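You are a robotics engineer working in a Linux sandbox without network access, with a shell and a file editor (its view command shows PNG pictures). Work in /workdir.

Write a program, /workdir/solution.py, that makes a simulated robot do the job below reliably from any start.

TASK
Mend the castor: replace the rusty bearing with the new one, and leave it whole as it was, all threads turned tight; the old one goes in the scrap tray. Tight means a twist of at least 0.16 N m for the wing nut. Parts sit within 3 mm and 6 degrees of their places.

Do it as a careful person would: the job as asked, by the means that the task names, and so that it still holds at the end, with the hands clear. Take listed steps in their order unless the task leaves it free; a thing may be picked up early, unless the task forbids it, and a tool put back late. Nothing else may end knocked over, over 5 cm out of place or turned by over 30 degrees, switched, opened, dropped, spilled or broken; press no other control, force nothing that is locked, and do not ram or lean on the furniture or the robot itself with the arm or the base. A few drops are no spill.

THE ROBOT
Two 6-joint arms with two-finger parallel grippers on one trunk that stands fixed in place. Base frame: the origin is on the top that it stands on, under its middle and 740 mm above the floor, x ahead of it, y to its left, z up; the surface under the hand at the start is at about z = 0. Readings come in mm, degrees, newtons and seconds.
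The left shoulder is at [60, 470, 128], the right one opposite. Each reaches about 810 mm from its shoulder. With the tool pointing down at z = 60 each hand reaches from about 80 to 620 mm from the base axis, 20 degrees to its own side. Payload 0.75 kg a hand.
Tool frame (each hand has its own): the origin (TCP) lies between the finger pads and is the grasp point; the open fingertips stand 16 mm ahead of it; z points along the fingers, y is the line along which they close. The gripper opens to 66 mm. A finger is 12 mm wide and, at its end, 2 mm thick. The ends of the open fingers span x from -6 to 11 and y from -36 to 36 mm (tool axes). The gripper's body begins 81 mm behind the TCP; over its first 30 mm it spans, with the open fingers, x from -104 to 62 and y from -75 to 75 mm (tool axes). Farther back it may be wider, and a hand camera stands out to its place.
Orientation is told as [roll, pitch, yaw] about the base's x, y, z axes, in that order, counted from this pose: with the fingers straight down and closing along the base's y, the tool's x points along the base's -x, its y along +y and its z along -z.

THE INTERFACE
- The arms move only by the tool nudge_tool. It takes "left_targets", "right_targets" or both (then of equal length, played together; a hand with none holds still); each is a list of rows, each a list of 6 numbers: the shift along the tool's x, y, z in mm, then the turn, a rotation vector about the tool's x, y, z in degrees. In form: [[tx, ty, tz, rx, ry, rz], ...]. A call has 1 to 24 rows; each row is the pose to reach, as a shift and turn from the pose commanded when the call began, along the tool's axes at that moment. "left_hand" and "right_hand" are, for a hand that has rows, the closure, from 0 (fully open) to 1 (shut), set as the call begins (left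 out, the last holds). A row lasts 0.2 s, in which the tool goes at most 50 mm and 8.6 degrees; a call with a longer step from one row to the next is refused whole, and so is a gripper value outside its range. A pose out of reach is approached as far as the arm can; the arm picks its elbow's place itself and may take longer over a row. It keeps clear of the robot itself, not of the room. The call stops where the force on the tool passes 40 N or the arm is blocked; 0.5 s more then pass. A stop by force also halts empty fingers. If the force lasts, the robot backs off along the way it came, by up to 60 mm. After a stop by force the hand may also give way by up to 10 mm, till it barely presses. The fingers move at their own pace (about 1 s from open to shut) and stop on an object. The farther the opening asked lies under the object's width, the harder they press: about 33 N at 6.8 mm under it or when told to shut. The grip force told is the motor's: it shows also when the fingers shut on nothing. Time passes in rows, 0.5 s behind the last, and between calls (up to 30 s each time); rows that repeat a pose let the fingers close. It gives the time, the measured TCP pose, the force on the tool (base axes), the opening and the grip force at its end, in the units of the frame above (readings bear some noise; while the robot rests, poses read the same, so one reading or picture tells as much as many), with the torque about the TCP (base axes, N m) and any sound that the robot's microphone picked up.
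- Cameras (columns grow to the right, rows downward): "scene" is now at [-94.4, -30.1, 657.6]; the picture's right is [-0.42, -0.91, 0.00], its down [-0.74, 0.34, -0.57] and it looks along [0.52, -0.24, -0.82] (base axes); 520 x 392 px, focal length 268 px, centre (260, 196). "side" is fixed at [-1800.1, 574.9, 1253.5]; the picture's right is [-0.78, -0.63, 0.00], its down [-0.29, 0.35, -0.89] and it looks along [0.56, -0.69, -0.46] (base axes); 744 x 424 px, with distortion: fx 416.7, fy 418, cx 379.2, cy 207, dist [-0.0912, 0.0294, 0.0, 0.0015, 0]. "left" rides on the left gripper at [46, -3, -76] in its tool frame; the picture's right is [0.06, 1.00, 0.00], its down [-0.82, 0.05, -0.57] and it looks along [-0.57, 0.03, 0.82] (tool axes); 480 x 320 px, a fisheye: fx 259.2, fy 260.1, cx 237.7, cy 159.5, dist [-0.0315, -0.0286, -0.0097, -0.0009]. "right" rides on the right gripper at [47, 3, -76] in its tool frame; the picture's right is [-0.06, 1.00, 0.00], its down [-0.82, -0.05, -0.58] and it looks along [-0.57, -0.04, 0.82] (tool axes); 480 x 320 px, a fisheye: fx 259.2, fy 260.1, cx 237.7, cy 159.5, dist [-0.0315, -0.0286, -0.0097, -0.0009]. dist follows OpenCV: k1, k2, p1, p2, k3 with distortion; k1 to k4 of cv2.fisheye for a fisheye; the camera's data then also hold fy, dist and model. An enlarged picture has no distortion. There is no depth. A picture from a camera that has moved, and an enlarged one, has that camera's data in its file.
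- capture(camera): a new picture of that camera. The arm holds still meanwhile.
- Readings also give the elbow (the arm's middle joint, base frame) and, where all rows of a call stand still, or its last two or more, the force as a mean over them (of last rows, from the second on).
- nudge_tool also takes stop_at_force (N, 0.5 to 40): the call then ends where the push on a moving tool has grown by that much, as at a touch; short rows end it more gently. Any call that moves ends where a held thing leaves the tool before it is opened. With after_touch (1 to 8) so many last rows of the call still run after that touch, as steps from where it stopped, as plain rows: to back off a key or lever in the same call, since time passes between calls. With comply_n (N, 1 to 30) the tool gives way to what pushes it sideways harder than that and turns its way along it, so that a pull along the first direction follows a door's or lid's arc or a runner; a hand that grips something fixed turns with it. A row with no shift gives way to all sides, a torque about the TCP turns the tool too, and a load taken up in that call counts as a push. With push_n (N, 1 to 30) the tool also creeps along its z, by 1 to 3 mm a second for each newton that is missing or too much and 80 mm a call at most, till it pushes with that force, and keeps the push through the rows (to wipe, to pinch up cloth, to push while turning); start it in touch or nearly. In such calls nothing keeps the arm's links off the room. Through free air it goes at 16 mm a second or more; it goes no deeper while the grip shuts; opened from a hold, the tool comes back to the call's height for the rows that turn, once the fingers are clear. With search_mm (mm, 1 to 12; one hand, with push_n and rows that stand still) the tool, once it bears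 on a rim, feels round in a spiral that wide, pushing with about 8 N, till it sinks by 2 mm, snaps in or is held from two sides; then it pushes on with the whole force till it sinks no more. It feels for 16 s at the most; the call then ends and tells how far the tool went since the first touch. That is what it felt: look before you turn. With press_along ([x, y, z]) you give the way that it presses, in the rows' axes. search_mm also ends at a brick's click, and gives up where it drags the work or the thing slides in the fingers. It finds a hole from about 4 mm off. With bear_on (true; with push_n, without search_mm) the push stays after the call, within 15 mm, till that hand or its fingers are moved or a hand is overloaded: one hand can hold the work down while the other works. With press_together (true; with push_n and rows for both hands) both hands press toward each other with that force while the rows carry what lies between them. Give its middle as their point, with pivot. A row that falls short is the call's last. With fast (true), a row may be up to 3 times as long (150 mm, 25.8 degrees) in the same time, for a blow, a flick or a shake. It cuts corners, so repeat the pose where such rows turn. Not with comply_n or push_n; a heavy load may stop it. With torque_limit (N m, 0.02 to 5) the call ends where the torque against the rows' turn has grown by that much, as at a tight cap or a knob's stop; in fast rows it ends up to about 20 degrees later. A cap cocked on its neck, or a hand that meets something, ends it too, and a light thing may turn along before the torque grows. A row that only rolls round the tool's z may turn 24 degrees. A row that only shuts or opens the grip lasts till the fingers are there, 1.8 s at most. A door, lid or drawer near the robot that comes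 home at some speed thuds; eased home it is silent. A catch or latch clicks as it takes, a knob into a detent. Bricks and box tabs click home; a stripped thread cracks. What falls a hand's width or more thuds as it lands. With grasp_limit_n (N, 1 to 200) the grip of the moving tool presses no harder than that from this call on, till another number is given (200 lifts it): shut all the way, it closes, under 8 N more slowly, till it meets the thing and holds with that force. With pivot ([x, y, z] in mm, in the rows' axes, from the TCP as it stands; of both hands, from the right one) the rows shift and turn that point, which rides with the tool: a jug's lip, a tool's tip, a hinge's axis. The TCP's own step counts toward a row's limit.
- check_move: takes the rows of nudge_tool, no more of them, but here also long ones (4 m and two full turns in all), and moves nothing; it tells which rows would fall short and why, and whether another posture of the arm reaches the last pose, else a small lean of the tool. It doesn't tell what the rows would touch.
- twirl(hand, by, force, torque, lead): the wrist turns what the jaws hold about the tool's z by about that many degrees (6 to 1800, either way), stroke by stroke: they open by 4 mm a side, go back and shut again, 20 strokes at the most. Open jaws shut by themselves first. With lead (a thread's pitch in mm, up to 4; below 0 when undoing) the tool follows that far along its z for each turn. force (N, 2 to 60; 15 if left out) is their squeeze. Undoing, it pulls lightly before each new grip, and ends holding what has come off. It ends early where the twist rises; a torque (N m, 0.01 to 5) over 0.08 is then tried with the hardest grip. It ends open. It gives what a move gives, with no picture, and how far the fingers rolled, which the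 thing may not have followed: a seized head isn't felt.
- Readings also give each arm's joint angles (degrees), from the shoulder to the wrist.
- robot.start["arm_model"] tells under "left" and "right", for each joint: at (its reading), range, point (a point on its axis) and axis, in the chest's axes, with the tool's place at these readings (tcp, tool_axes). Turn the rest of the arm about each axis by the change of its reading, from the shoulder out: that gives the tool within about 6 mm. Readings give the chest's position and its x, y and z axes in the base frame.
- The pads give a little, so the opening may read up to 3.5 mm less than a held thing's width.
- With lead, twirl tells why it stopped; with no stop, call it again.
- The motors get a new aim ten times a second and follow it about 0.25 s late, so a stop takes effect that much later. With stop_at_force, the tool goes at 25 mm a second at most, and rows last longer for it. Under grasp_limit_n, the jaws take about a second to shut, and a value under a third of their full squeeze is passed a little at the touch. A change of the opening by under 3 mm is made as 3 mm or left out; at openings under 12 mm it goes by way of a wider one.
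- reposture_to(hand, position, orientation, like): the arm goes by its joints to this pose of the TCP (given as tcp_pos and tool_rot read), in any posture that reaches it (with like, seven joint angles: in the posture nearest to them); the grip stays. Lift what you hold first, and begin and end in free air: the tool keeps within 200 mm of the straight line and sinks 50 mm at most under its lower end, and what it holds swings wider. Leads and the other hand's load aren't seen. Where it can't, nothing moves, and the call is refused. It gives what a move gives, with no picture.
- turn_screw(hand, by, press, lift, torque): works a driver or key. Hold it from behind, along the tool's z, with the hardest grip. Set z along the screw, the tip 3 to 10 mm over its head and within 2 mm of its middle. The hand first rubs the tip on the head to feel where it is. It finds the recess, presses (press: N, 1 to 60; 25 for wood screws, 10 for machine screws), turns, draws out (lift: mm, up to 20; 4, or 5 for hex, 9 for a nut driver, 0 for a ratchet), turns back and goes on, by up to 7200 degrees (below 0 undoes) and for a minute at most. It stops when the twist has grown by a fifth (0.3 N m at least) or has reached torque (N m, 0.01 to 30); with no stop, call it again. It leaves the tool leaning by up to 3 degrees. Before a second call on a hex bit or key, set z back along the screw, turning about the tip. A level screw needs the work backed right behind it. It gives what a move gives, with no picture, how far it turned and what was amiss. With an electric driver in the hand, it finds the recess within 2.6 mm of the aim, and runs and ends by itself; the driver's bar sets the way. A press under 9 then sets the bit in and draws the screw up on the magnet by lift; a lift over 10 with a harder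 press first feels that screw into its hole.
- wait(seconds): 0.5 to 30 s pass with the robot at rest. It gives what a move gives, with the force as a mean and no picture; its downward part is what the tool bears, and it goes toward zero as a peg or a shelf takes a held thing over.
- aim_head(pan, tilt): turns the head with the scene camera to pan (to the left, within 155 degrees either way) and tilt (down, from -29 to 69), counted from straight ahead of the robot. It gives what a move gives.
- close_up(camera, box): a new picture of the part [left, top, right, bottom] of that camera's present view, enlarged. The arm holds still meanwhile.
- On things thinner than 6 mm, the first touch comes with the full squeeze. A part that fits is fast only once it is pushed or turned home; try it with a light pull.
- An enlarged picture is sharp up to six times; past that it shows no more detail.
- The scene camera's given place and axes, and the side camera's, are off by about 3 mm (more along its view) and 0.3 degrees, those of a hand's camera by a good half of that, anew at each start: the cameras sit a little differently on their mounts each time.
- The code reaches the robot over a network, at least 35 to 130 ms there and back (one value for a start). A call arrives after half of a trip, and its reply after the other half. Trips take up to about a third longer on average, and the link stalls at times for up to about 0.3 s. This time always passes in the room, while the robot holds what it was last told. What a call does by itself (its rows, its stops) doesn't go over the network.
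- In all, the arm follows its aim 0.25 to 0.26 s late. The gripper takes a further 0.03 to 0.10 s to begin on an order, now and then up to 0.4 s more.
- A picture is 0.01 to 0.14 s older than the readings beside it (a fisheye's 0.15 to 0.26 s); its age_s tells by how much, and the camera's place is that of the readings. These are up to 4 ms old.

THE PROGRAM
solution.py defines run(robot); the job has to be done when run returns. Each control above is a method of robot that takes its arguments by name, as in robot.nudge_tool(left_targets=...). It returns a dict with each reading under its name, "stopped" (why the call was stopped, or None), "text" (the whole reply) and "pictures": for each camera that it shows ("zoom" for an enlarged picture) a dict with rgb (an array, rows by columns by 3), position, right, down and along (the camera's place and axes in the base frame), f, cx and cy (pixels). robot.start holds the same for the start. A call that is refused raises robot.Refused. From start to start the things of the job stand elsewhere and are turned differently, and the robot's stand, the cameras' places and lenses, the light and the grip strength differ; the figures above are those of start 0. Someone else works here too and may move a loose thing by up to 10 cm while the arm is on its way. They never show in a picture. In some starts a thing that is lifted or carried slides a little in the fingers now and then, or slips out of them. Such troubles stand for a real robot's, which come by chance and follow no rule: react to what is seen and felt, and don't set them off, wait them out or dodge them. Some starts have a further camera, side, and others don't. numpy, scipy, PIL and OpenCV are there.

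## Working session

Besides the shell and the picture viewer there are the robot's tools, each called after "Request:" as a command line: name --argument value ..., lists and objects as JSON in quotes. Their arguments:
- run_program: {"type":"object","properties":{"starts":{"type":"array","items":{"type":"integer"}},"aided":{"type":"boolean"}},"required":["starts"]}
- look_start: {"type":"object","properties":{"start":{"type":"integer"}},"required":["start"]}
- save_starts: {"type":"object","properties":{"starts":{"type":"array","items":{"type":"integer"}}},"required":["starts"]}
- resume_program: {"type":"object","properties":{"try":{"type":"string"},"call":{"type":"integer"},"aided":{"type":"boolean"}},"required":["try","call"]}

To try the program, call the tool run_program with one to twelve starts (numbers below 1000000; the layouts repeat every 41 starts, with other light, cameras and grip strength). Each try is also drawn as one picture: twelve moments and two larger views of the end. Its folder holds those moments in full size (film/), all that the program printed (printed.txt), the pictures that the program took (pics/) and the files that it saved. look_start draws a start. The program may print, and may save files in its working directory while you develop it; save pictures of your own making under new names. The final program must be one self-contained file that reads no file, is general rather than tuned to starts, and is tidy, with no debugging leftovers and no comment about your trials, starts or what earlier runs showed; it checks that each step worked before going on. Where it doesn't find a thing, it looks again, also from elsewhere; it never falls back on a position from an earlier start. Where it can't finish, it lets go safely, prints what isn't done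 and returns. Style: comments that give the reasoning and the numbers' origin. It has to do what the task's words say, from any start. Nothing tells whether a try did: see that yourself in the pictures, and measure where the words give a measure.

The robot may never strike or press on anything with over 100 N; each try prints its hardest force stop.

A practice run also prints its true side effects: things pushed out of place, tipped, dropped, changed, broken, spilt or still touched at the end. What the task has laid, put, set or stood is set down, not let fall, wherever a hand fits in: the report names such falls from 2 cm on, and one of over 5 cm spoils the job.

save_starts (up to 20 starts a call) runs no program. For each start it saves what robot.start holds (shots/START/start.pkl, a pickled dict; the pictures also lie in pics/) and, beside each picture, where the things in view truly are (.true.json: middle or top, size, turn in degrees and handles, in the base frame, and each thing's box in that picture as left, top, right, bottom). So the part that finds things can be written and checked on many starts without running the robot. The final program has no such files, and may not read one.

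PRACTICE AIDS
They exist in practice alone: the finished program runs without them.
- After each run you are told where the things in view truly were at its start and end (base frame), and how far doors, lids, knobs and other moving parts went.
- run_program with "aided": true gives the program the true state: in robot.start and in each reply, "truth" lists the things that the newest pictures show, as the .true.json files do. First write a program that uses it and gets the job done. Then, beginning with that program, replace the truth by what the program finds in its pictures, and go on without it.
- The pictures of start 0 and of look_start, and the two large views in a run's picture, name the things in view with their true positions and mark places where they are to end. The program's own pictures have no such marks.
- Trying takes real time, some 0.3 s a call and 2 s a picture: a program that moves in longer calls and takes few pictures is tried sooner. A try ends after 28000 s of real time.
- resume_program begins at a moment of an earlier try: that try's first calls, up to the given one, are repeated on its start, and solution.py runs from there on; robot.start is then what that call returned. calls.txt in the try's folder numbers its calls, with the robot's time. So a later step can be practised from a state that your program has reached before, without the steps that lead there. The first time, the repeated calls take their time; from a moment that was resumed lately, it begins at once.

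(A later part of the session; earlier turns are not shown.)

```bash
cd /workdir; sed -n 330,700p src/f_job.py
```

```text
                self.sight()
            at, axes = arm.load()
            if at[2] < top - 2.5 and tilt_of(axes[:, 2]) < 12:
                return
            arm.press(2, rows=4)
            arm.line(arm.pose()[0] + 12 * UP, speed=40)
        raise Mishap(f"the {arm.part.name} doesn't go on")

    def put_on(self):
        arm, room = self.fitter, self.room
        part, heading = arm.part, arm.heading(room.castor)
        self.go_over_stem(*arm.pose_for_load(room.castor + (self.GATE - 6 * part.winged) * UP, heading))
        self.sight(3.0)
        self.thread_on(STEM_TOP, np.zeros(3), heading)
        if part is NUT:
            arm.press(3, rows=5)
            room.wings, self.tight = bearing_of(arm.load()[1][:, 0]), False
            return self.let_go(THREAD_END, part)
        if part is BUMPER:
            self.thread_on(SLEEVE.seat + SLEEVE.height, room.stack[SLEEVE], heading)
        # The grip passes on some 15 N at the most; what sticks harder is pressed home afterwards.
        self.force_along(-UP, 4, lambda: arm.load()[0][2] - part.seat - 2.5, most=16)
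        arm.press(3, rows=6)
        return self.let_go(max(arm.load()[0][2], part.seat), part)

    def press_home(self, part):
        """Press a part that sticks down to its seat, with a fingertip on its top on each side of the stem."""
        arm, room = self.fitter, self.room
        heading, top = arm.heading(room.castor), room.stack[part][2] + part.height
        if norm((arm.tip() - room.castor) * FLAT) > 15:
            self.go_over_stem(*self.gate_pose())
            return self.gauge(part, play=3.0)
        lean = self.least_lean(top + 8)
        R, heel = tool_axes(heading, lean), TIP + [min(lean, 4), 0, 0]  # leaning, the tips bear with one corner
        over = room.castor + (top + 8) * UP - R @ heel
        arm.reach(over, R, 2, 2, rest=1)
        self.gauge(part)
        arm.reach(over, R, 1.2, 3)
        arm.open(part.solids[0].outline[:, 0].min() + part.radius)
        # Asked to go on past the seat, this ends with the hardest push, which leaves no gap under the part.
        self.force_along(-UP, 8, lambda: arm.tip()[2] - part.seat - part.height + 8, most=28)
        arm.press(2)
        height = max(arm.tip()[2] - part.height, part.seat)
        arm.line(arm.pose()[0] + 12 * UP)
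        return self.let_go(height, part)

    def let_go(self, height, part):
        arm = self.fitter
        self.room.stack[part] = height * UP
        arm.open()
        if not part.winged:
            arm.line(arm.pose()[0] + min(30, self.GATE - arm.tip()[2]) * UP, rest=2)
        self.gauge(part)

    # ----- The wing nut -----

    def nut_pose(self, spin, rise=0.0):
        room = self.room
        R = tool_axes(self.fitter.heading(room.castor), self.least_lean(), spin)
        return room.castor + (room.stack[NUT][2] + NUT.hold + rise) * UP - R @ NUT.pinch, R

    def spin(self):
        """How far the wrist is rolled, clockwise from above."""
        arm = self.fitter
        return wrap(arm.heading(self.room.castor) - bearing_of(-arm.pose()[1][:, 0]))

    def approach_nut(self):
        """Come down with the open fingers on both sides of the nut, which they clear at any roll."""
        arm = self.fitter
        if norm(arm.pose()[0] - self.nut_pose(0)[0]) > 12:
            self.go_over_stem(*self.gate_pose())
            self.gauge(NUT, play=3.0)
            arm.reach(*self.nut_pose(0), 2, 3, rest=1)
            self.gauge(NUT)

    def grip_nut(self, sense):
        """Grip the hub between the wings, with the wrist wound back for a stroke in that sense."""
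        arm, room = self.fitter, self.room
        spin = -sense * 15 + wrap(arm.heading(room.castor) - room.wings + sense * 15, 180)
        arm.roll(spin - self.spin())
        arm.reach(*self.nut_pose(spin), 1.5, 3, rest=1)
        arm.take(NUT, room.castor + room.stack[NUT], rot(z=room.wings))
        return spin

    def stroke(self, sense, **options):
        """Turn the nut by up to half a turn, let go, and see where that has brought it."""
        arm, room = self.fitter, self.room
        spin = self.grip_nut(sense)
        stopped = self.turn_nut(sense * 88 - spin, **options)
        turned = self.spin() - spin
        arm.open()
        room.wings -= turned
        room.stack[NUT] = room.stack[NUT] - turned / 360 * PITCH * UP
        arm.roll(-sense * 88 - self.spin())
        self.gauge(NUT, spins=sense * np.array([0, 25, 50]))  # the fingers may slip till they bear on the wings
        return stopped

    def turn_nut(self, angle, pace=22.5, **options):
        arm, calls = self.fitter, int(abs(angle) / pace / 24) + 1
        return any(arm.roll(angle / calls, -angle / calls / 360 * PITCH, pace, **options) for _ in range(calls))

    def unscrew(self):
        arm, room = self.fitter, self.room
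        self.approach_nut()
        self.tight = False
        for _ in range(22):
            if room.stack[NUT][2] > THREAD_END:
                break
            self.stroke(-1)
        else:
            raise Mishap("the wing nut doesn't come up")
        # A last quarter turn or so brings the wings into line with the hand.
        arm.roll(-self.grip_nut(-1))
        before = arm.tip()[2]
        arm.line(arm.pose()[0] + 10 * UP, speed=25)
        if arm.tip()[2] - before < 5:
            arm.line(arm.pose()[0] - 6 * UP, speed=25)
            arm.open()
            room.stack[NUT] = room.stack[NUT] - UP
            raise Mishap("the wing nut is still on its thread")
        del room.stack[NUT]
        arm.line(*arm.pose_for_load(arm.load()[0] * FLAT + (STEM_TOP + 3) * UP, arm.heading(room.castor)), speed=30)
        p, R = self.gate_pose()
        arm.line(p - 12 * UP, R)

    def tighten(self):
        """Tight is where the twist stops the wrist twice running, and the nut is seen to have stayed put."""
        room, stopped = self.room, False
        self.approach_nut()
        for _ in range(28):
            before, wings = stopped, room.wings
            # The wrist follows a quarter of a second late: go slowly where the nut may seat.
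            near = room.stack[NUT][2] < NUT.seat + 1.8
            stopped = self.stroke(1, pace=4 if near else 22.5, torque_limit=self.TIGHT)
            if before and stopped and abs(room.wings - wings) < 12:
                if not self.seated(NUT):
                    self.stroke(-1)
                    raise Mishap("the wing nut binds before it is down")
                self.tight = True
                return
        raise Mishap("the wing nut doesn't get tight")

    # ----- The order of things -----

    def holder(self, part):
        return next((arm for arm in self.arms if arm.part is part), None)

    def is_done(self, part, goal):
        room = self.room
        if goal == self.CASTOR:
            return self.seated(part) and (self.tight or part is not NUT)
        return part in room.lying and (goal == self.ASIDE or room.in_tray(room.lying[part][0]))

    def advance(self, part, goal):
        """Take a part one step nearer to its goal, from wherever it is."""
        room, arm = self.room, self.holder(part)
        if part in room.stack and part is NUT:
            self.tighten() if goal == self.CASTOR else self.unscrew()
        elif part in room.stack and goal == self.CASTOR:
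            self.press_home(part)
        elif part in room.stack:
            self.grip_on_stem(part)
            self.draw_off()
        elif part in room.lying:
            end = room.tray[0] if goal == self.SCRAP else room.castor
            self.pick_up(part, sorted(self.arms, key=lambda a: norm(a.chain.shoulder - end)))
        elif not arm:
            self.find_again(part)
        elif goal == self.CASTOR and arm is self.fitter:
            self.put_on()
        elif goal == self.SCRAP and self.way_down(arm, room.tray[0] + room.floor(room.tray[0]) * UP) is not None:
            self.set_down(arm, room.tray[0] + room.floor(room.tray[0]) * UP)
        else:
            other = next(a for a in self.arms if a is not arm)
            self.set_down(arm, self.free_spot(arm, other if goal == self.SCRAP else self.fitter))

    def find_again(self, part):
        """Look where the fitter is, if that is at the stem; then over the table; and then at the stem."""
        if norm((self.fitter.tip() - self.room.castor) * FLAT) > 20:
            self.take_stock()
        if part in self.loose_parts():
            self.go_over_stem(*self.gate_pose())
            self.room.stack[part] = part.seat * UP
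            try:
                self.gauge(part, play=3.0)
            except Mishap:
                self.room.stack.pop(part, None)
                self.go_home(self.fitter)
                raise

    def withdraw(self):
        """After a mishap: open empty hands, and lift them straight out of wherever they are."""
        for arm in self.arms:
            if not arm.part and arm.gap() < OPEN - 3:
                arm.open()
            if self.room.castor is not None and norm((arm.tip() - self.room.castor) * FLAT) < 20:
                if arm.part:
                    self.draw_off()
                else:
                    arm.roll(-self.spin())
                    arm.line(*self.gate_pose())
            elif arm.tip()[2] < self.HOVER - 10:
                arm.line(arm.pose()[0] + (self.HOVER - arm.tip()[2]) * UP)

    def persist(self, done, step, what):
        mishaps = 0
        while not done():
            try:
                if mishaps and troubled:
                    self.withdraw()
                troubled = False
                step()
            except Mishap as mishap:
                print(f"{what}: {mishap}")
                mishaps, troubled = mishaps + 1, True
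                if mishaps > 9:
                    raise Impasse(f"{what}: {mishap}") from None

    def begin(self):
        self.take_stock()
        if self.loose_parts() or not self.room.tray:
            raise Mishap("the new bearing or the scrap tray can't be seen")
        self.meet_castor()

    def mend(self):
        self.persist(lambda: self.room.tray and self.fitter.errors and not self.loose_parts(), self.begin, "Looking round")
        while self.steps:
            part, goal = self.steps[0]
            self.persist(lambda: self.is_done(part, goal), lambda: self.advance(part, goal), f"Putting the {part.name} {goal}")
            del self.steps[0]
        self.withdraw()
        for arm in self.arms:
            self.go_home(arm)
```

```bash
cd /workdir; cat src/b_parts.py src/d_room.py
```

```text
# ---------------------------------------------------------------------------------------------
# The hand, the castor and its parts. Sizes are the gripper's data, or read off the pictures.
# ---------------------------------------------------------------------------------------------

TIP = np.array([3.7, 0.0, 15.0])  # the middle between the fingertips, in the tool frame
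OPEN = 66.0


class Fingers:
    """The two V-shaped fingers at some opening, in the tool frame."""

    def __init__(self, gap):
        self.half = gap / 2

    @staticmethod
    def section(back):
        """So far behind the tips: half the width, and the inner and outer face beyond the gap."""
        return 5.5 + 0.38 * back, 0.1 * back - 0.7, 2 + 0.42 * back

    def holds(self, points):
        back, out = TIP[2] + 0.5 - points[..., 2], abs(points[..., 1]) - self.half
        width, inner, outer = self.section(back)
        return (back > 0) & (back < 70) & (abs(points[..., 0] - TIP[0]) < width) & (out > inner) & (out < outer)

    def edges(self, _eye):
        """The three edges of each tip that the hand's camera sees against the background."""
        lines = ((-1.2, -0.2, [9.9, 0, 0]), (-1.2, -0.2, [-11.3, 3.1, -30]), (8.7, 1.3, [3.4, 8.5, -18]))
        points, tangents = zip(*((([x, self.half + y, TIP[2]] + np.multiply(way, t)) * side, unit(way) * side)
                                 for x, y, way in lines for t in np.linspace(0.08, 0.92, 12)
                                 for side in ([1, 1, 1], [1, -1, 1])))
        return np.array(points), np.array(tangents), np.ones(len(points))

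    def hull(self):
        return np.array([[TIP[0] + x * width, side * (self.half + y), TIP[2] - back, 0]
                         for back in (0, 4, 9, 16, 25, 36, 50, 65, 80)
                         for width, *faces in [self.section(back)]
                         for x, y, side in itertools.product((-1, 0, 1), faces, (-1, 1))])


# Balls (x, y, z, radius) that outline the gripper: its rail, the bracket, the camera, the motor.
BODY = np.array([*itertools.product((-30, 0, 30), np.linspace(-75, 75, 9), (-81, -111), [0]),
                 *itertools.product((-104, -80, -55), (-25, 0, 25), (-100, -145), [0]),
                 (50, 0, -80, 18), (50, 0, -110, 18), (0, 0, -150, 40), (0, 0, -200, 40)])

# Hues as View.colour gives them. Dark plastic has the hue of steel, at a third of its brightness.
HUES = {"mat": (0, 0), "blue": (0, 0.45), "orange": (0.85, -0.55), "red": (1.3, 0), "gold": (0.42, -0.6),
        "rust": (0.72, -0.12), "grey": (0.2, 0.12)}


def hue_is(colour, name):
    """Whether that is the nearest of the known hues."""
    nearest = norm(colour[..., None, :2] - np.array(list(HUES.values())), axis=-1).argmin(-1)
    return nearest == list(HUES).index(name)


def ring(outer, height, bore=7.1, mouth=7.5):
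    return Turned([(bore, 0), (outer, 0), (outer, height), (mouth, height)])


class Part:
    """A loose part; heights count from its foot.

    seat: the foot's height on the castor; width: between the fingers; hold: the height of the
    fingertips on it, above any wider part below; squeeze: the grip, gentle on rubber and plastic.
    """

    def __init__(self, name, solids, hue, seat, width, hold, squeeze=200):
        self.name, self.solids, self.shape, self.hue = name, solids, Shape(solids), hue
        self.seat, self.width, self.hold, self.squeeze = seat, width, hold, squeeze
        self.radius, self.height = np.vstack([solid.outline for solid in solids]).max(0)
        self.middle = UP * self.height / 2
        # The nut's hub is gripped on the tool's axis, so that the wrist can roll about it.
        self.winged = len(solids) > 1
        self.pinch = TIP * [not self.winged, 1, 1]

    def turn(self, tilt, spin):
        """How unsure its attitude is; a ring looks the same however it is spun."""
        return [tilt, tilt, spin * self.winged]

    def hull(self):
        rim = np.vstack([circle(self.radius), [0, 0, 0]])
        return np.vstack([rim, rim + self.height * UP])


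OLD = Part("rusty bearing", [ring(26, 9)], "rust", seat=128, width=52, hold=2.5)
NEW = Part("new bearing", [ring(26, 9)], "gold", seat=128, width=52, hold=2.5)
RACE = Part("top race", [ring(28, 7.8)], "grey", seat=137, width=56, hold=1.5)
COVER = Part("dust cover", [Turned([(7, 0), (29, 0), (29, 6.9), (27.5, 8), (14, 12), (7.5, 11.8)])],
             "grey", seat=145, width=58, hold=2.0, squeeze=25)
SLEEVE = Part("steel sleeve", [ring(11, 30)], "grey", seat=157, width=22, hold=14.0)
BUMPER = Part("red bumper", [Turned([(12.5, 0), (25.5, 0), (27.3, 0.5), (28.5, 1.8), (29, 3.5), (29, 18.5),
                                     (28.5, 20.2), (27.3, 21.5), (25.5, 22), (16, 22), (12.2, 19.8)])],
              "red", seat=157, width=58, hold=8.0, squeeze=15)
WASHER = Part("thick washer", [ring(18, 6, mouth=7.1)], "grey", seat=187, width=35, hold=0.0)
NUT = Part("wing nut", [Turned([(6.5, 0), (11.7, 0), (10, 14.5), (6.5, 14.5)]),
                        Wings([(11, 3), (20.5, 7.3), (22, 9), (25.3, 21.3), (23.3, 24), (17, 24), (10, 14.5)], 4.6)],
           "grey", seat=193.3, width=22, hold=6.0, squeeze=20)
KEPT = [RACE, COVER, SLEEVE, BUMPER, WASHER, NUT]  # in the order of the leaflet, from the bearing up

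STEM_TOP = 212.3
THREAD_END = 204.2  # the nut's foot, where it leaves the thread
PITCH = 1.75  # M12
STEM = Turned([(0, 120), (24.5, 120), (24.3, 128), (5.95, 128), (5.95, 209.6), (4.9, STEM_TOP), (0, STEM_TOP)])
# The castor's frame has its origin on the table under the stem, and its x toward the wheel.
PLATE = Box((-54, -53, 0), (114, 53, 9))
FRAME = [Box((0, -34, 0), (68, 34, 35)), Box((-16, -17, 0), (84, 17, 110)),  # chocks, wheel
         Box((-26, -26, 0), (26, 26, 121)), Box((20, -31, 0), (52, 31, 100))]  # the fork's head, its legs
TRAY = Box((-55, -65, 0), (55, 65, 28), Box((-52, -62, 4), (52, 62, 28)))


# ---------------------------------------------------------------------------------------------
# What is known of the table
# ---------------------------------------------------------------------------------------------

class Column:
    """An obstacle that stands on the table: a rectangle grown by a radius, up to some height."""

    def __init__(self, p, top, radius=0.0, half=(0, 0), R=LEVEL):
        self.p, self.top, self.radius, self.half, self.R = p * FLAT, top, radius, np.array(half), R

    @classmethod
    def of(cls, box, p, R):
        return cls(p + R @ (box.low + box.high) / 2, box.high[2], 0, (box.high - box.low)[:2] / 2, R)

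    def distance(self, points):
        out = abs((points - self.p) @ self.R[:, :2]) - self.half
        beside = norm(np.maximum(out, 0), axis=-1) + np.minimum(out.max(-1), 0) - self.radius
        above = points[..., 2] - self.top
        return np.hypot(np.maximum(beside, 0), np.maximum(above, 0)) + np.minimum(np.maximum(beside, above), 0)

    def rim(self, margin):
        corners = np.array(list(itertools.product((-1, 1), repeat=2))) * self.half @ self.R[:, :2].T
        return (self.p + corners[:, None] + circle(self.radius + margin)).reshape(-1, 3)


class Chart:
    """A picture redrawn as a plan of the level z, between two corners."""

    def __init__(self, view, low, high, z=4.0, cell=2.5):
        self.view, self.low, self.z, self.cell = view, np.array(low[:2], float), z, cell
        x, y = np.meshgrid(np.arange(low[0], high[0], cell), np.arange(low[1], high[1], cell))
        self.points = np.dstack([x, y, np.full(x.shape, z)])
        self.seen, self.colour = view.shows(self.points), view.colour(self.points)
        # The mat's hue varies by 0.04, and steel, which is the most like it, is 0.2 away.
        self.mat = self.seen & (norm(self.colour[..., :2], axis=-1) < 0.11)

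    def covered_by(self, columns, margin=5):
        """The cells on which these columns appear from the camera."""
        mask, eye = np.zeros(self.seen.shape, np.uint8), self.view.p
        for column in columns:
            rim, top = column.rim(margin), min(column.top + margin, eye[2] - 10)
            outline = np.vstack([rim, eye + (rim - eye) * (eye[2] - self.z) / (eye[2] - top)])
            cells = np.round((outline[:, :2] - self.low) / self.cell).astype(np.int32)
            cv2.fillConvexPoly(mask, cv2.convexHull(cells), 1)
        return mask > 0

    def patches(self, mask, least):
        """The connected pieces of a mask that cover so many mm^2, the largest first."""
        labels = ndimage.label(ndimage.binary_opening(mask & self.seen))[0]
        areas = np.bincount(labels.ravel())[1:] * self.cell ** 2
        return [labels == i + 1 for i in np.argsort(-areas) if areas[i] >= least]

    def rectangle(self, patch):
        """The middle of the smallest rectangle round a patch, and the direction of its long side."""
        middle, sides, angle = cv2.minAreaRect(self.points[patch][:, :2].astype(np.float32))
        return np.r_[middle, 0], angle + 90 * (sides[1] > sides[0])

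    def distances(self, mask):
        """A function that tells how far points are from the mask, seen from above."""
        table = ndimage.distance_transform_edt(~mask) * self.cell
        return lambda points: ndimage.map_coordinates(
            table, ((points[:, :2] - self.low) / self.cell).T[::-1], order=1, mode="nearest")

    def spots(self, part, ignored):
        """Places where something of this part's size and hue lies on a plain ground, the best first."""
        known = self.seen & ~ignored
        like = known & ~self.mat & hue_is(self.colour, part.hue)
        size = min(part.radius, 22) / self.cell
        inner, outer = (cv2.getStructuringElement(cv2.MORPH_ELLIPSE, (2 * int(r) + 1,) * 2).astype(np.float32)
                        for r in (size + 1, part.radius / self.cell + 16 / self.cell))
        near, around = (cv2.filter2D(like.astype(np.float32), -1, disc / disc.sum()) for disc in (inner, outer))
        score = ndimage.gaussian_filter(near - around, 4 / self.cell)
        peaks = (score == ndimage.maximum_filter(score, int(30 / self.cell))) & (score > 0.1)
        return self.points[peaks][np.argsort(-score[peaks])] * FLAT


class Room:
    """Where things are, and how near a hand comes to them."""
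    LOW, HIGH = (-20, -500), (620, 500)  # the part of the table that the hands reach
    TALL = 275  # large things that aren't ours may be as high as the leaflet

    def __init__(self):
        self.castor, self.axes = None, None  # the castor's frame
        self.tray = None  # its pose
        self.stack = {part: part.seat * UP for part in [OLD] + KEPT}  # their feet, from the castor's origin
        self.wings = 0.0  # the direction of the nut's wings, while it is on the stem
        self.lying = {}  # parts and their poses
        self.to_bulk, self.to_clutter = None, None  # distances to large strange things, and to all but bare mat

    def stem_shape(self, without=None):
        """The stem with the rings on it. The nut isn't round, and is dealt with by itself."""
        return Shape([STEM], [(solid, at) for part, at in self.stack.items() if part not in (NUT, without)
                              for solid in part.solids])

    def castor_columns(self):
        return ([Column.of(box, self.castor, self.axes) for box in FRAME]
                + [Column(self.castor, 128, 25), Column(self.castor, STEM_TOP, 8)]
                + [Column(self.castor, at[2] + part.height, part.radius + 1) for part, at in self.stack.items()])

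    def grounds(self):
        """The outlines of the plate and the tray, on which a part could come to lie."""
        return [Column.of(PLATE, self.castor, self.axes)] + ([Column.of(TRAY, *self.tray)] if self.tray else [])

    def tray_walls(self):
        (p, R), (x, y, top) = self.tray, TRAY.high
        return [Column(p + R @ [a * (x - 2), b * (y - 2), 0], top, 2, (abs(b) * x, abs(a) * y), R)
                for a, b in ((1, 0), (-1, 0), (0, 1), (0, -1))]

    def columns(self, without=None, plate=True):
        return (self.castor_columns() + [Column.of(PLATE, self.castor, self.axes)] * plate
                + (self.tray_walls() if self.tray else [])
                + [self.column_of(part) for part in self.lying if part is not without])

    def column_of(self, part):
        p, R = self.lying[part]
        middle, hull = p + R @ part.middle, p + part.hull() @ R.T
        return Column(middle, hull[:, 2].max(), norm((hull - middle) * FLAT, axis=1).max())

    def in_tray(self, place):
        return bool(self.tray) and TRAY.hollow.holds((place * FLAT - self.tray[0]) @ self.tray[1] + 9 * UP)

    def floor(self, place):
        if self.in_tray(place):
            return TRAY.hollow.low[2]
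        return PLATE.high[2] * PLATE.holds((place * FLAT - self.castor) @ self.axes + UP)

    def clearance(self, p, R, gap, columns, load=()):
        """The least room round a hand in this pose, less a margin that grows away from its fingertips."""
        balls = np.vstack([BODY, Fingers(gap).hull(), np.c_[np.reshape(load, (-1, 3)), np.zeros(len(load))]])
        points = p + balls[:, :3] @ R.T
        room = np.min([column.distance(points) for column in columns], 0)
        room = np.minimum(room, np.hypot(self.to_bulk(points), np.maximum(points[:, 2] - self.TALL, 0)))
        room[:len(BODY)] = np.minimum(room, points[:, 2])[:len(BODY)]
        # The hand's attitude is sure to some 3 degrees: a twentieth of the lever.
        return (room - balls[:, 3] - 0.05 * norm(balls[:, :3] - TIP, axis=1)).min()

    def arm_clearance(self, arm, q, gap, columns):
        """The same for these joint angles, with the forearm and whatever the hand holds."""
        p, R, joints, _ = arm.chain.links(q)
        load = arm.grasp[0] + arm.part.hull() @ arm.grasp[1].T if arm.part else ()
        forearm = np.linspace(joints[2], joints[4], 10)
        return min(self.clearance(p + arm.shift, arm.skew @ R, gap, columns, load),
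                   min(column.distance(forearm).min() for column in columns) - 45)
```

```bash
cd /workdir; cat src/e_find.py; cat dev/hooks.py dev/full.py dev/mk.sh dev/n.sh dev/ed.py
```

```text
# ---------------------------------------------------------------------------------------------
# Getting about, and finding things
# ---------------------------------------------------------------------------------------------

class Scout:
    """Moves the hands from place to place, and keeps the Room up to date."""
    LEAN = 15  # lets the hands reach over the stem, and still grips a flat ring low on both sides
    GATE = 242  # the height at which fingertips and held parts pass over the stem

    def __init__(self, robot):
        self.link, self.room = Link(robot), Room()
        self.arms = [Arm(self.link, side) for side in ("left", "right")]
        self.fitter = None  # the arm that works on the castor

    def home_pose(self, arm):
        """Over the arm's own side of the table, where it hides none of the work from the head."""
        place = np.array([240, 0.8 * arm.chain.shoulder[1], 320])
        return place, tool_axes(arm.heading(place), self.LEAN)

    def go_home(self, arm):
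        p, R = self.home_pose(arm)
        if norm(arm.pose()[0] - p) > 40:
            self.travel(arm, p, R)

    def travel(self, arm, p, R):
        """Go to a pose by the shortest of some simple routes that keeps clear of everything."""
        arm.recall(p, R)
        start, goal = arm.joints(), arm.joints_for(p, R, slack=3)
        if goal is None:
            raise Mishap("a pose is out of reach")
        if self.room.to_bulk is None:
            return arm.swing(goal, rest=2)  # nothing is known yet, but the hands begin above everything
        stops, exits = [start, goal], []
        for ways_out in (self.ways_out(arm, start), self.ways_out(arm, goal)):
            first = len(stops)
            stops += ways_out
            own = range(first, len(stops))
            exits.append([()] + [(i,) for i in own] + [(i, j) for i in own for j in own[-1:] if i != j])
        places = [arm.chain.forward(q)[0] for q in stops]
        routes = [(0, *out, *back[::-1], 1) for out, back in itertools.product(*exits)]
        routes.sort(key=lambda route: sum(norm(places[i] - places[j]) + 60 for i, j in zip(route, route[1:])))
        columns, legs = self.room.columns(), {}

        def room_at(q):
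            return min(self.room.arm_clearance(arm, q, arm.gap(), columns), arm.chain.forward(q)[0][2] - 35)

        def spare(i, j):
            """The soft arm strays by some 15 mm on its way, but less near the ends of it."""
            if (i, j) not in legs:
                count = int(max(norm(places[i] - places[j]) / 14, abs(stops[i] - stops[j]).max() / 6)) + 2
                legs[i, j] = min(room_at(q) - min(16, *(room - 2 + 0.1 * norm(arm.chain.forward(q)[0] - place)
                                                        for room, place in ends))
                                 for q in np.linspace(stops[i], stops[j], count))
            return legs[i, j]

        ends = [(room_at(start), places[0]), (room_at(goal), places[1])]
        for allowance, route in itertools.product((0, 8), routes):
            if all(spare(i, j) >= -allowance for i, j in zip(route, route[1:])):
                for i in route[1:]:
                    arm.swing(stops[i], rest=2 * (i == 1))
                return None
        raise Mishap("there is no clear way")

    def ways_out(self, arm, q):
        """Joint angles above and behind a pose; the last are high up and drawn in toward the shoulder."""
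        p, R, _ = arm.chain.forward(q)
        p, R = p + arm.shift, arm.skew @ R
        back = -unit(R[:, 0] * -FLAT)
        poses = [(p + rise * UP + behind * back, R) for rise, behind in ((70, 0), (10, 90), (70, 90), (210, 0), (150, 90))
                 if p[2] + rise < 330]
        out = (p - arm.chain.shoulder) * FLAT
        high = arm.chain.shoulder * FLAT + unit(out) * np.clip(norm(out) - 100, 250, 430) + 300 * UP
        poses.append((high, tool_axes(arm.heading(p), self.LEAN)))
        return [q for pose in poses if (q := arm.joints_for(*pose)) is not None]

    def close_up(self, view, place, radius):
        """An enlarged picture of what that view showed round a place."""
        middle, half = view.project(place), radius * view.f[0] / norm(place - view.p) * 1.15
        box = np.r_[np.maximum(middle - half, 0), np.minimum(middle + half, view.size)]
        for arm in self.arms:
            if arm.side == view.camera:
                return arm.look(box)
        return self.link.picture(view.camera, box)

    def head_views(self):
        """Pictures of the table with the arms out of the way: straight ahead, then to either side."""
        for arm in self.arms:
            self.go_home(arm)
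        for pan in (0, -30, 30):
            self.link("aim_head", pan=pan, tilt=58)
            view = self.link.picture("scene")
            self.link.learn_hue(view, Chart(view, (60, -350), (480, 350), cell=10).points)
            yield view

    def hand_views(self):
        """Pictures from the hands: round the castor, which hides things from the head, then farther off."""
        room = self.room
        away = bearing_of(room.castor)
        places = [room.castor + 110 * toward(away + angle) for angle in (0, 60, -60, 180)]
        for place in places + [np.array([x, y, 0]) for x in (380, 160) for y in (-250, 0, 250)]:
            for arm, turn in itertools.product(sorted(self.arms, key=lambda a: norm(a.chain.shoulder - place)), (1, 0)):
                # Along the head's line of sight, the castor would be in the way once more.
                heading = arm.heading(place) + turn * 45 * np.sign(arm.heading(place))
                p, R = place - 150 * toward(heading) + 230 * UP, tool_axes(heading, self.LEAN)
                q = arm.joints_for(p, R)
                if q is not None and room.arm_clearance(arm, q, OPEN, room.columns()) > 25 and not arm.part:
                    self.use(arm)
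                    self.travel(arm, p, R)
                    view = arm.look(None)
                    fit = find_pose(view, Shape([PLATE], room.stem_shape().solids), room.castor, room.axes, 6, [1.5, 1.5, 1],
                                    80 * UP)
                    if fit.quality > Fit.FAIR:
                        view.put_right(fit, room.castor)
                    yield view
                    break

    def use(self, arm):
        """Make room for this arm, and have its camera ready."""
        for other in self.arms:
            if other is not arm:
                self.go_home(other)
        for turn in (0, -25, 25):
            if arm.mount is None:
                p, R = self.home_pose(arm)
                self.travel(arm, p, rot(z=turn) @ R)
                arm.open()
                arm.calibrate()
        if arm.mount is None:
            raise Impasse(f"the {arm.side} hand's camera doesn't show its fingers")

    def find_castor(self, view):
        """The red bumper high over a blue plate; the leaflet's drawings of them are too small to pass."""
        room = self.room
        low, high = (Chart(view, room.LOW, room.HIGH, z) for z in (9, BUMPER.seat + 14))
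        for plate in low.patches(hue_is(low.colour, "blue"), 5000):
            middle, along = low.rectangle(plate)
            for red in high.patches(hue_is(high.colour, "red") & (norm((high.points - middle) * FLAT, axis=2) < 90), 1200):
                place = high.points[red].mean(0) * FLAT
                axes = rot(z=along + 180 * (toward(along) @ (middle - place) < 0))
                fit = find_pose(self.close_up(view, place + 100 * UP, 150), Shape([PLATE], room.stem_shape().solids),
                                place, axes, [8, 5, 2], [0.3, 0.3, 4])
                if fit.quality > Fit.FAIR:
                    room.castor, room.axes = fit.p * FLAT, righting(fit.R[:, 2]) @ fit.R
                    return True
        return False

    def find_tray(self, view):
        chart = Chart(view, self.room.LOW, self.room.HIGH, z=20)
        for patch in chart.patches(hue_is(chart.colour, "orange"), 4000):
            middle, along = chart.rectangle(patch)
            fit = find_pose(self.close_up(view, middle, 110), Shape([TRAY]), middle, rot(z=along - 90), [5, 5, 0], [0, 0, 5])
            if fit.quality > Fit.FAIR:
                self.room.tray = fit.p * FLAT, fit.R
                return True
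        return False

    def map_table(self, view):
        """Note where the mat is bare, what else stands on it, and which parts are no longer where they lay."""
        room = self.room
        chart = Chart(view, np.subtract(room.LOW, 60), np.add(room.HIGH, 60))
        for part, (p, _) in list(room.lying.items()):
            spot = norm((chart.points - p) * FLAT, axis=2) < part.radius + 10
            # Steel may mirror the mat's hue, but it isn't so evenly bright.
            if chart.mat[spot].mean() > 0.95 and chart.colour[spot][:, 2].std() < 0.04:
                del room.lying[part]
        clutter = ndimage.binary_opening(~chart.mat)
        strange = clutter & ~chart.covered_by(room.columns() + room.grounds(), 12)
        room.to_clutter = chart.distances(clutter)
        room.to_bulk = chart.distances(np.any([~chart.seen, *chart.patches(strange, 4500)], 0))

    def identify(self, view, part, place):
        """The part's pose, if it is what lies at about that place."""
        fits = [Fit(view, part.shape, place + self.room.floor(place) * UP, rot(z=yaw), [6, 6, 3], part.turn(2, 15), part.middle)
                for yaw in ((0, 45, 90, 135) if part.winged else (0,))]
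        fit = max(fits, key=lambda f: f.quality)
        fit = Fit(view, part.shape, fit.p, fit.R, 2, part.turn(1.5, 5), part.middle)
        return fit if fit.quality > Fit.FAIR and self.looks_like(view, part, fit) else None

    @staticmethod
    def looks_like(view, part, fit):
        """Several rings have much the same outline: tell them apart by their colour."""
        top = part.solids[0].outline[:, 1].max()
        points = fit.p + (circle(0.85 * part.solids[0].outline[:, 0].max(), 36) + 0.9 * top * UP) @ fit.R.T
        points = points[view.shows(points)]
        return len(points) > 5 and hue_is(view.colour(points), part.hue).mean() > 0.3

    def search_view(self, view, part):
        room = self.room
        chart = Chart(view, room.LOW, room.HIGH, part.height / 2 + 2)
        # Seen at a grazing angle, nothing can be told apart.
        grazing = norm((chart.points - view.p) * FLAT, axis=2) > 1.6 * view.p[2]
        spots = chart.spots(part, grazing | chart.covered_by(room.columns(plate=False), 3))
        for place in spots[room.to_bulk(spots) > 10][:4]:
            zoom = self.close_up(view, place, 60)
            fit = self.identify(zoom, part, place)
            if fit:
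                # From afar the distance is unsure, but the part lies on the table.
                middle = zoom.on_plane(zoom.project(fit.p + fit.R @ part.middle), room.floor(place) + part.middle[2])
                room.lying[part] = middle - part.middle, righting(fit.R[:, 2]) @ fit.R
                return True
        return False

    def loose_parts(self):
        """The parts whose place isn't known."""
        known = [*self.room.stack, *self.room.lying, *(arm.part for arm in self.arms)]
        return [part for part in [NEW, OLD] + KEPT if part not in known]

    def take_stock(self):
        """Look the table over, and search for whatever is missing."""
        room = self.room
        room.tray = None
        for view in self.head_views():
            if room.castor is None and not self.find_castor(view):
                continue
            if room.tray is None:
                self.find_tray(view)
                self.map_table(view)
            for part in self.loose_parts():
                self.search_view(view, part)
            if room.tray:
                break
        if room.castor is None:
            raise Impasse("the castor is nowhere to be seen")
        self.fitter = min(self.arms, key=lambda arm: norm(arm.chain.shoulder - room.castor))
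        if self.loose_parts() or not room.tray:
            self.meet_castor()
            for view in self.hand_views():
                if (room.tray or self.find_tray(view)) and all([self.search_view(view, p) for p in self.loose_parts()]):
                    break

    def meet_castor(self):
        """The fitter's first look at the castor, from so far off that its unknown error does no harm."""
        arm, room = self.fitter, self.room
        heading = arm.heading(room.castor)
        for behind, turn in ((75, 0), (100, 0), (75, 20)):
            if arm.errors:
                return
            self.use(arm)
            self.travel(arm, room.castor - behind * toward(heading + turn) + 255 * UP, tool_axes(heading + turn, self.LEAN))
            view = arm.look()
            middle = (BUMPER.seat + BUMPER.height / 2) * UP
            chart = Chart(view, room.castor - 70, room.castor + 70, middle[2], cell=1.5)
            for red in chart.patches(hue_is(chart.colour, "red"), 1200)[:1]:
                rough = Fit(view, room.stem_shape(), chart.points[red].mean(0) * FLAT, LEVEL, [4, 4, 6], [3, 3, 0], middle)
                fit = find_pose(view, room.stem_shape(), rough.p, rough.R, 2, [2, 2, 0], middle)
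                if fit.quality > Fit.FAIR:
                    arm.correct(view, fit, room.castor)
        if not arm.errors:
            raise Impasse("the hand's camera doesn't find the castor")



import pickle,time,traceback,sys,glob,os
np.set_printoptions(precision=1,suppress=True,linewidth=170)
LOG=[]; TRUTH={}; NCALL=[0]; NOTES=[]
def note(*a): NOTES.append('[%d] '%NCALL[0]+' '.join(('%.2f'%x if isinstance(x,float) else str(x)) for x in a))
def callers(k=2,n=3):
    f=sys._getframe(k); o=[]
    while f and len(o)<n:
        if f.f_code.co_name[0] not in '<_' and f.f_code.co_name not in('look','picture','close_up','nudge','drive','play','find_pose','fit_on_stem'): o.append(f.f_code.co_name)
        f=f.f_back
    return '<'.join(o)
_call=Link.__call__
def _c(s,control,**k):
    o=_call(s,control,**k); NCALL[0]+=1
    for t in o.get('truth',[]): TRUTH[t['name']]=t
    if o.get('stopped'): print('   [%d] stopped:'%NCALL[0],o['stopped'][:140]); note('STOP',o['stopped'])
    for l in o.get('text','').split('\n'):
        if 'sound' in l.lower() or 'hear' in l.lower(): note('SOUND',l[:150])
    return o
Link.__call__=_c
_nudge=Arm.nudge
def _n(s,rows,gap=None,**k):
    try: return _nudge(s,rows,gap,**k)
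    finally: note('   ',s.side[0],callers(2,2),len(rows),'tip',s.tip(),'F',s.reading('contact_force').round(0),'Tz',float(s.reading('ft_torque')[2]),'gap',s.gap(),'j7 %.0f'%s.reading('joint angles')[6],k.get('push_n',''))
Arm.nudge=_n
_pic=Link.picture
def _p(s,camera,box=None):
    v=_pic(s,camera,box)
    v.rec=dict(n=NCALL[0],camera=camera,rgb=cv2.imencode('.jpg',v.rgb,[1,96])[1],f=v.f,c=v.c,dist=v.dist,p0=v.p.copy(),R0=v.R.copy(),fits=[],tag=callers(2,2),hue=v.mat_hue,truth={k:dict(t) for k,t in TRUTH.items()},st={a:b for a,b in s.state.items() if a not in('arm_model','text','pictures','truth')})
    v.rec['i']=len(LOG); LOG.append(v.rec); return v
Link.picture=_p
_fit=Fit.__init__
def _f(s,view,shape,p,R,play,turn,pivot=(0,0,0)):
    _fit(s,view,shape,p,R,play,turn,pivot)
    part=[q for q in [OLD,NEW]+KEPT if q.shape is shape]; name=part[0].name if part else type(shape.solids[0][0] if hasattr(shape,'solids') else shape).__name__
    t=TRUTH.get(name)
    note('  fit',view.rec['i'] if hasattr(view,'rec') else '',callers(2,2),name,'q',float(s.quality),'moved',s.moved,'p',s.p,'tilt %.1f'%tilt_of(s.R[:,2]),*(('yaw %.0f'%bearing_of(s.R[:,0]),) if name in('wing nut','Box') else ()),*(('TRUE',t['centre'],t['foot_top_z'][0],t['yaw'],t['tilt']) if t else ()))
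    if hasattr(view,'rec'):
        view.rec.update(p=view.p.copy(),R=view.R.copy())
        view.rec['fits'].append(dict(name=name,p=s.p,R=s.R,p0=np.array(p,float),R0=R,vp=view.p.copy(),vR=view.R.copy(),quality=s.quality,moved=s.moved,pixels=getattr(s,'pixels',None),borne_out=getattr(s,'borne_out',None)))
Fit.__init__=_f
_cor=Arm.correct
def _k(s,view,fit,place): _cor(s,view,fit,place); note('  shift',s.side[0],s.shift,rotvec(s.skew))
Arm.correct=_k
_like=Scout.looks_like
def _l(view,part,fit):
    o=_like(view,part,fit); top=part.solids[0].outline[:,1].max(); P=fit.p+(circle(0.85*part.solids[0].outline[:,0].max(),36)+0.9*top*UP)@fit.R.T; P=P[view.shows(P)]
    if len(P): c=np.median(view.colour(P),0); note('  colour',view.camera,part.name,o,*map(float,c),'share',float(hue_is(view.colour(P),part.hue).mean()))
    return o
Scout.looks_like=staticmethod(_l)
def tag(t): LOG[-1]['tag']=t
def save():
    pickle.dump(LOG,open('log.pkl','wb')); open('notes.txt','w').write('\n'.join(NOTES)+'\n')
import io
class Pk(pickle.Pickler):
    def persistent_id(s,o): return ('part',o.name) if isinstance(o,Part) else ('robot',) if o is ROBOT[0] else None
class Upk(pickle.Unpickler):
    def persistent_load(s,i): return ROBOT[0] if i[0]=='robot' else [p for p in [OLD,NEW]+KEPT if p.name==i[1]][0]
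ROBOT=[None]; CK={}
def state_of(J):
    A=lambda a:{k:v for k,v in vars(a).items() if k not in('link','chain')}
    d=dict(arms=[A(a) for a in J.arms],room={k:v for k,v in vars(J.room).items() if not k.startswith('to_')},maps=MAPS[-2:],hues=J.link.mat_hues,state={k:v for k,v in J.link.state.items() if k not in('pictures',)},
           job={k:v for k,v in vars(J).items() if k not in('link','room','arms','fitter')},fitter=J.fitter and J.fitter.side,truth=TRUTH)
    b=io.BytesIO(); Pk(b).dump(d); return b.getvalue()
MAPS=[]
_dist=Chart.distances
def _d(s,mask): MAPS.append((s.low,s.cell,np.packbits(mask),mask.shape)); return _dist(s,mask)
Chart.distances=_d
def restore(robot,run,n):
    d=Upk(io.BytesIO(pickle.load(open(glob.glob('/workdir/runs/%s*/ck.pkl'%run)[0],'rb'))[n])).load()
    import types
    st={**d['state'],**robot.start}; st['arm_model']=d['state']['arm_model']; J=Job(types.SimpleNamespace(start={**st,**{k:d['state'][k] for k in('chest position','chest axes')}})); J.link.robot=robot; J.link.mat_hues=d['hues']
    for a,x in zip(J.arms,d['arms']): vars(a).update(x)
    vars(J.room).update(d['room']); vars(J).update(d['job']); J.fitter=d['fitter'] and [a for a in J.arms if a.side==d['fitter']][0]; TRUTH.update(d['truth'])
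    J.room.to_clutter,J.room.to_bulk=[Chart.distances(types.SimpleNamespace(low=l,cell=c),np.unpackbits(m)[:sh[0]*sh[1]].reshape(sh)>0) for l,c,m,sh in d['maps']]
    NCALL[0]=n; return J
_adv=Job.advance
def _a(J,part,goal):
    CK[NCALL[0]]=state_of(J); where='held' if J.holder(part) else 'stem' if part in J.room.stack else 'lying' if part in J.room.lying else 'lost'
    note('== STEP',part.name,where,'->',goal,'t %.0f'%J.link.state['clock'],'cpu %.0f'%time.process_time()); return _adv(J,part,goal)
Job.advance=_a
_mi=Mishap.__init__
def _m(s,*a): _mi(s,*a); note('!! MISHAP',*a,callers(2,4))
Mishap.__init__=_m
def run(robot):
    ROBOT[0]=robot; t0=time.time(); J=None
    for t in robot.start.get('truth',[]): TRUTH[t['name']]=t
    try:
        J=restore(robot,*RESUME) if RESUME else Job(robot)
        main(J)
    except Exception: traceback.print_exc(file=sys.stdout,limit=-4)
    if J: print('left',[(p.name,g) for p,g in J.steps[:1]],'calls',NCALL[0],'pics',len(LOG),'real %.0f'%(time.time()-t0),'cpu %.0f'%time.process_time())
    save(); pickle.dump(CK,open('ck.pkl','wb'))
def main(J): J.mend()
#!/bin/sh
# mk.sh [RUN CALL] [extra.py]
cd /workdir; cat src/*.py dev/hooks.py dev/full.py > solution.py
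if [ -n "$2" ]; then echo "RESUME=('$1',$2)" >> solution.py; [ -n "$3" ] && cat dev/$3 >> solution.py; else echo "RESUME=None" >> solution.py; [ -n "$1" ] && cat dev/$1 >> solution.py; fi
python -c "import runpy; runpy.run_path('solution.py')['run']" && python -m pyflakes solution.py 2>/dev/null | head -5
#!/bin/sh
# n.sh RUN from to [grep -v pattern]   (call numbers)
awk -v a=$2 -v b=$3 '{n=substr($1,2)+0; if(n>=a&&n<=b)print}' /workdir/runs/$1*/notes.txt | grep -v -E "${4:-NOTHING}" | sed -E 's/ +/ /g; s/\[ /[/g; s/\.00? / /g; s/\.0,/,/g' | cut -c1-175
import glob
def rep(old,new,count=1):
    hits=[f for f in sorted(glob.glob('/workdir/src/*.py')) if old in open(f).read()]
    assert len(hits)==1,(hits,old[:80])
    s=open(hits[0]).read(); assert count==0 or s.count(old)==count,(s.count(old),old[:80])
    open(hits[0],'w').write(s.replace(old,new))
def redef(name,new,indent='    '):
    """replace a whole method/function by name"""
    import re
    pat=re.compile(r'^(?:%s@\w+\n)?%sdef %s\(.*?(?=^%s(?:def |@|# -----|class )|^\S|\Z)'%(indent,indent,name,indent),re.S|re.M)
    hits=[(f,m) for f in sorted(glob.glob('/workdir/src/*.py')) for m in pat.finditer(open(f).read())]
    assert len(hits)==1,(name,[h[0] for h in hits])
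    f,m=hits[0]; s=open(f).read(); tail=m.group(0)[len(m.group(0).rstrip('\n')):]
    open(f,'w').write(s[:m.start()]+(new.strip('\n')+tail if new else '')+s[m.end():])
```

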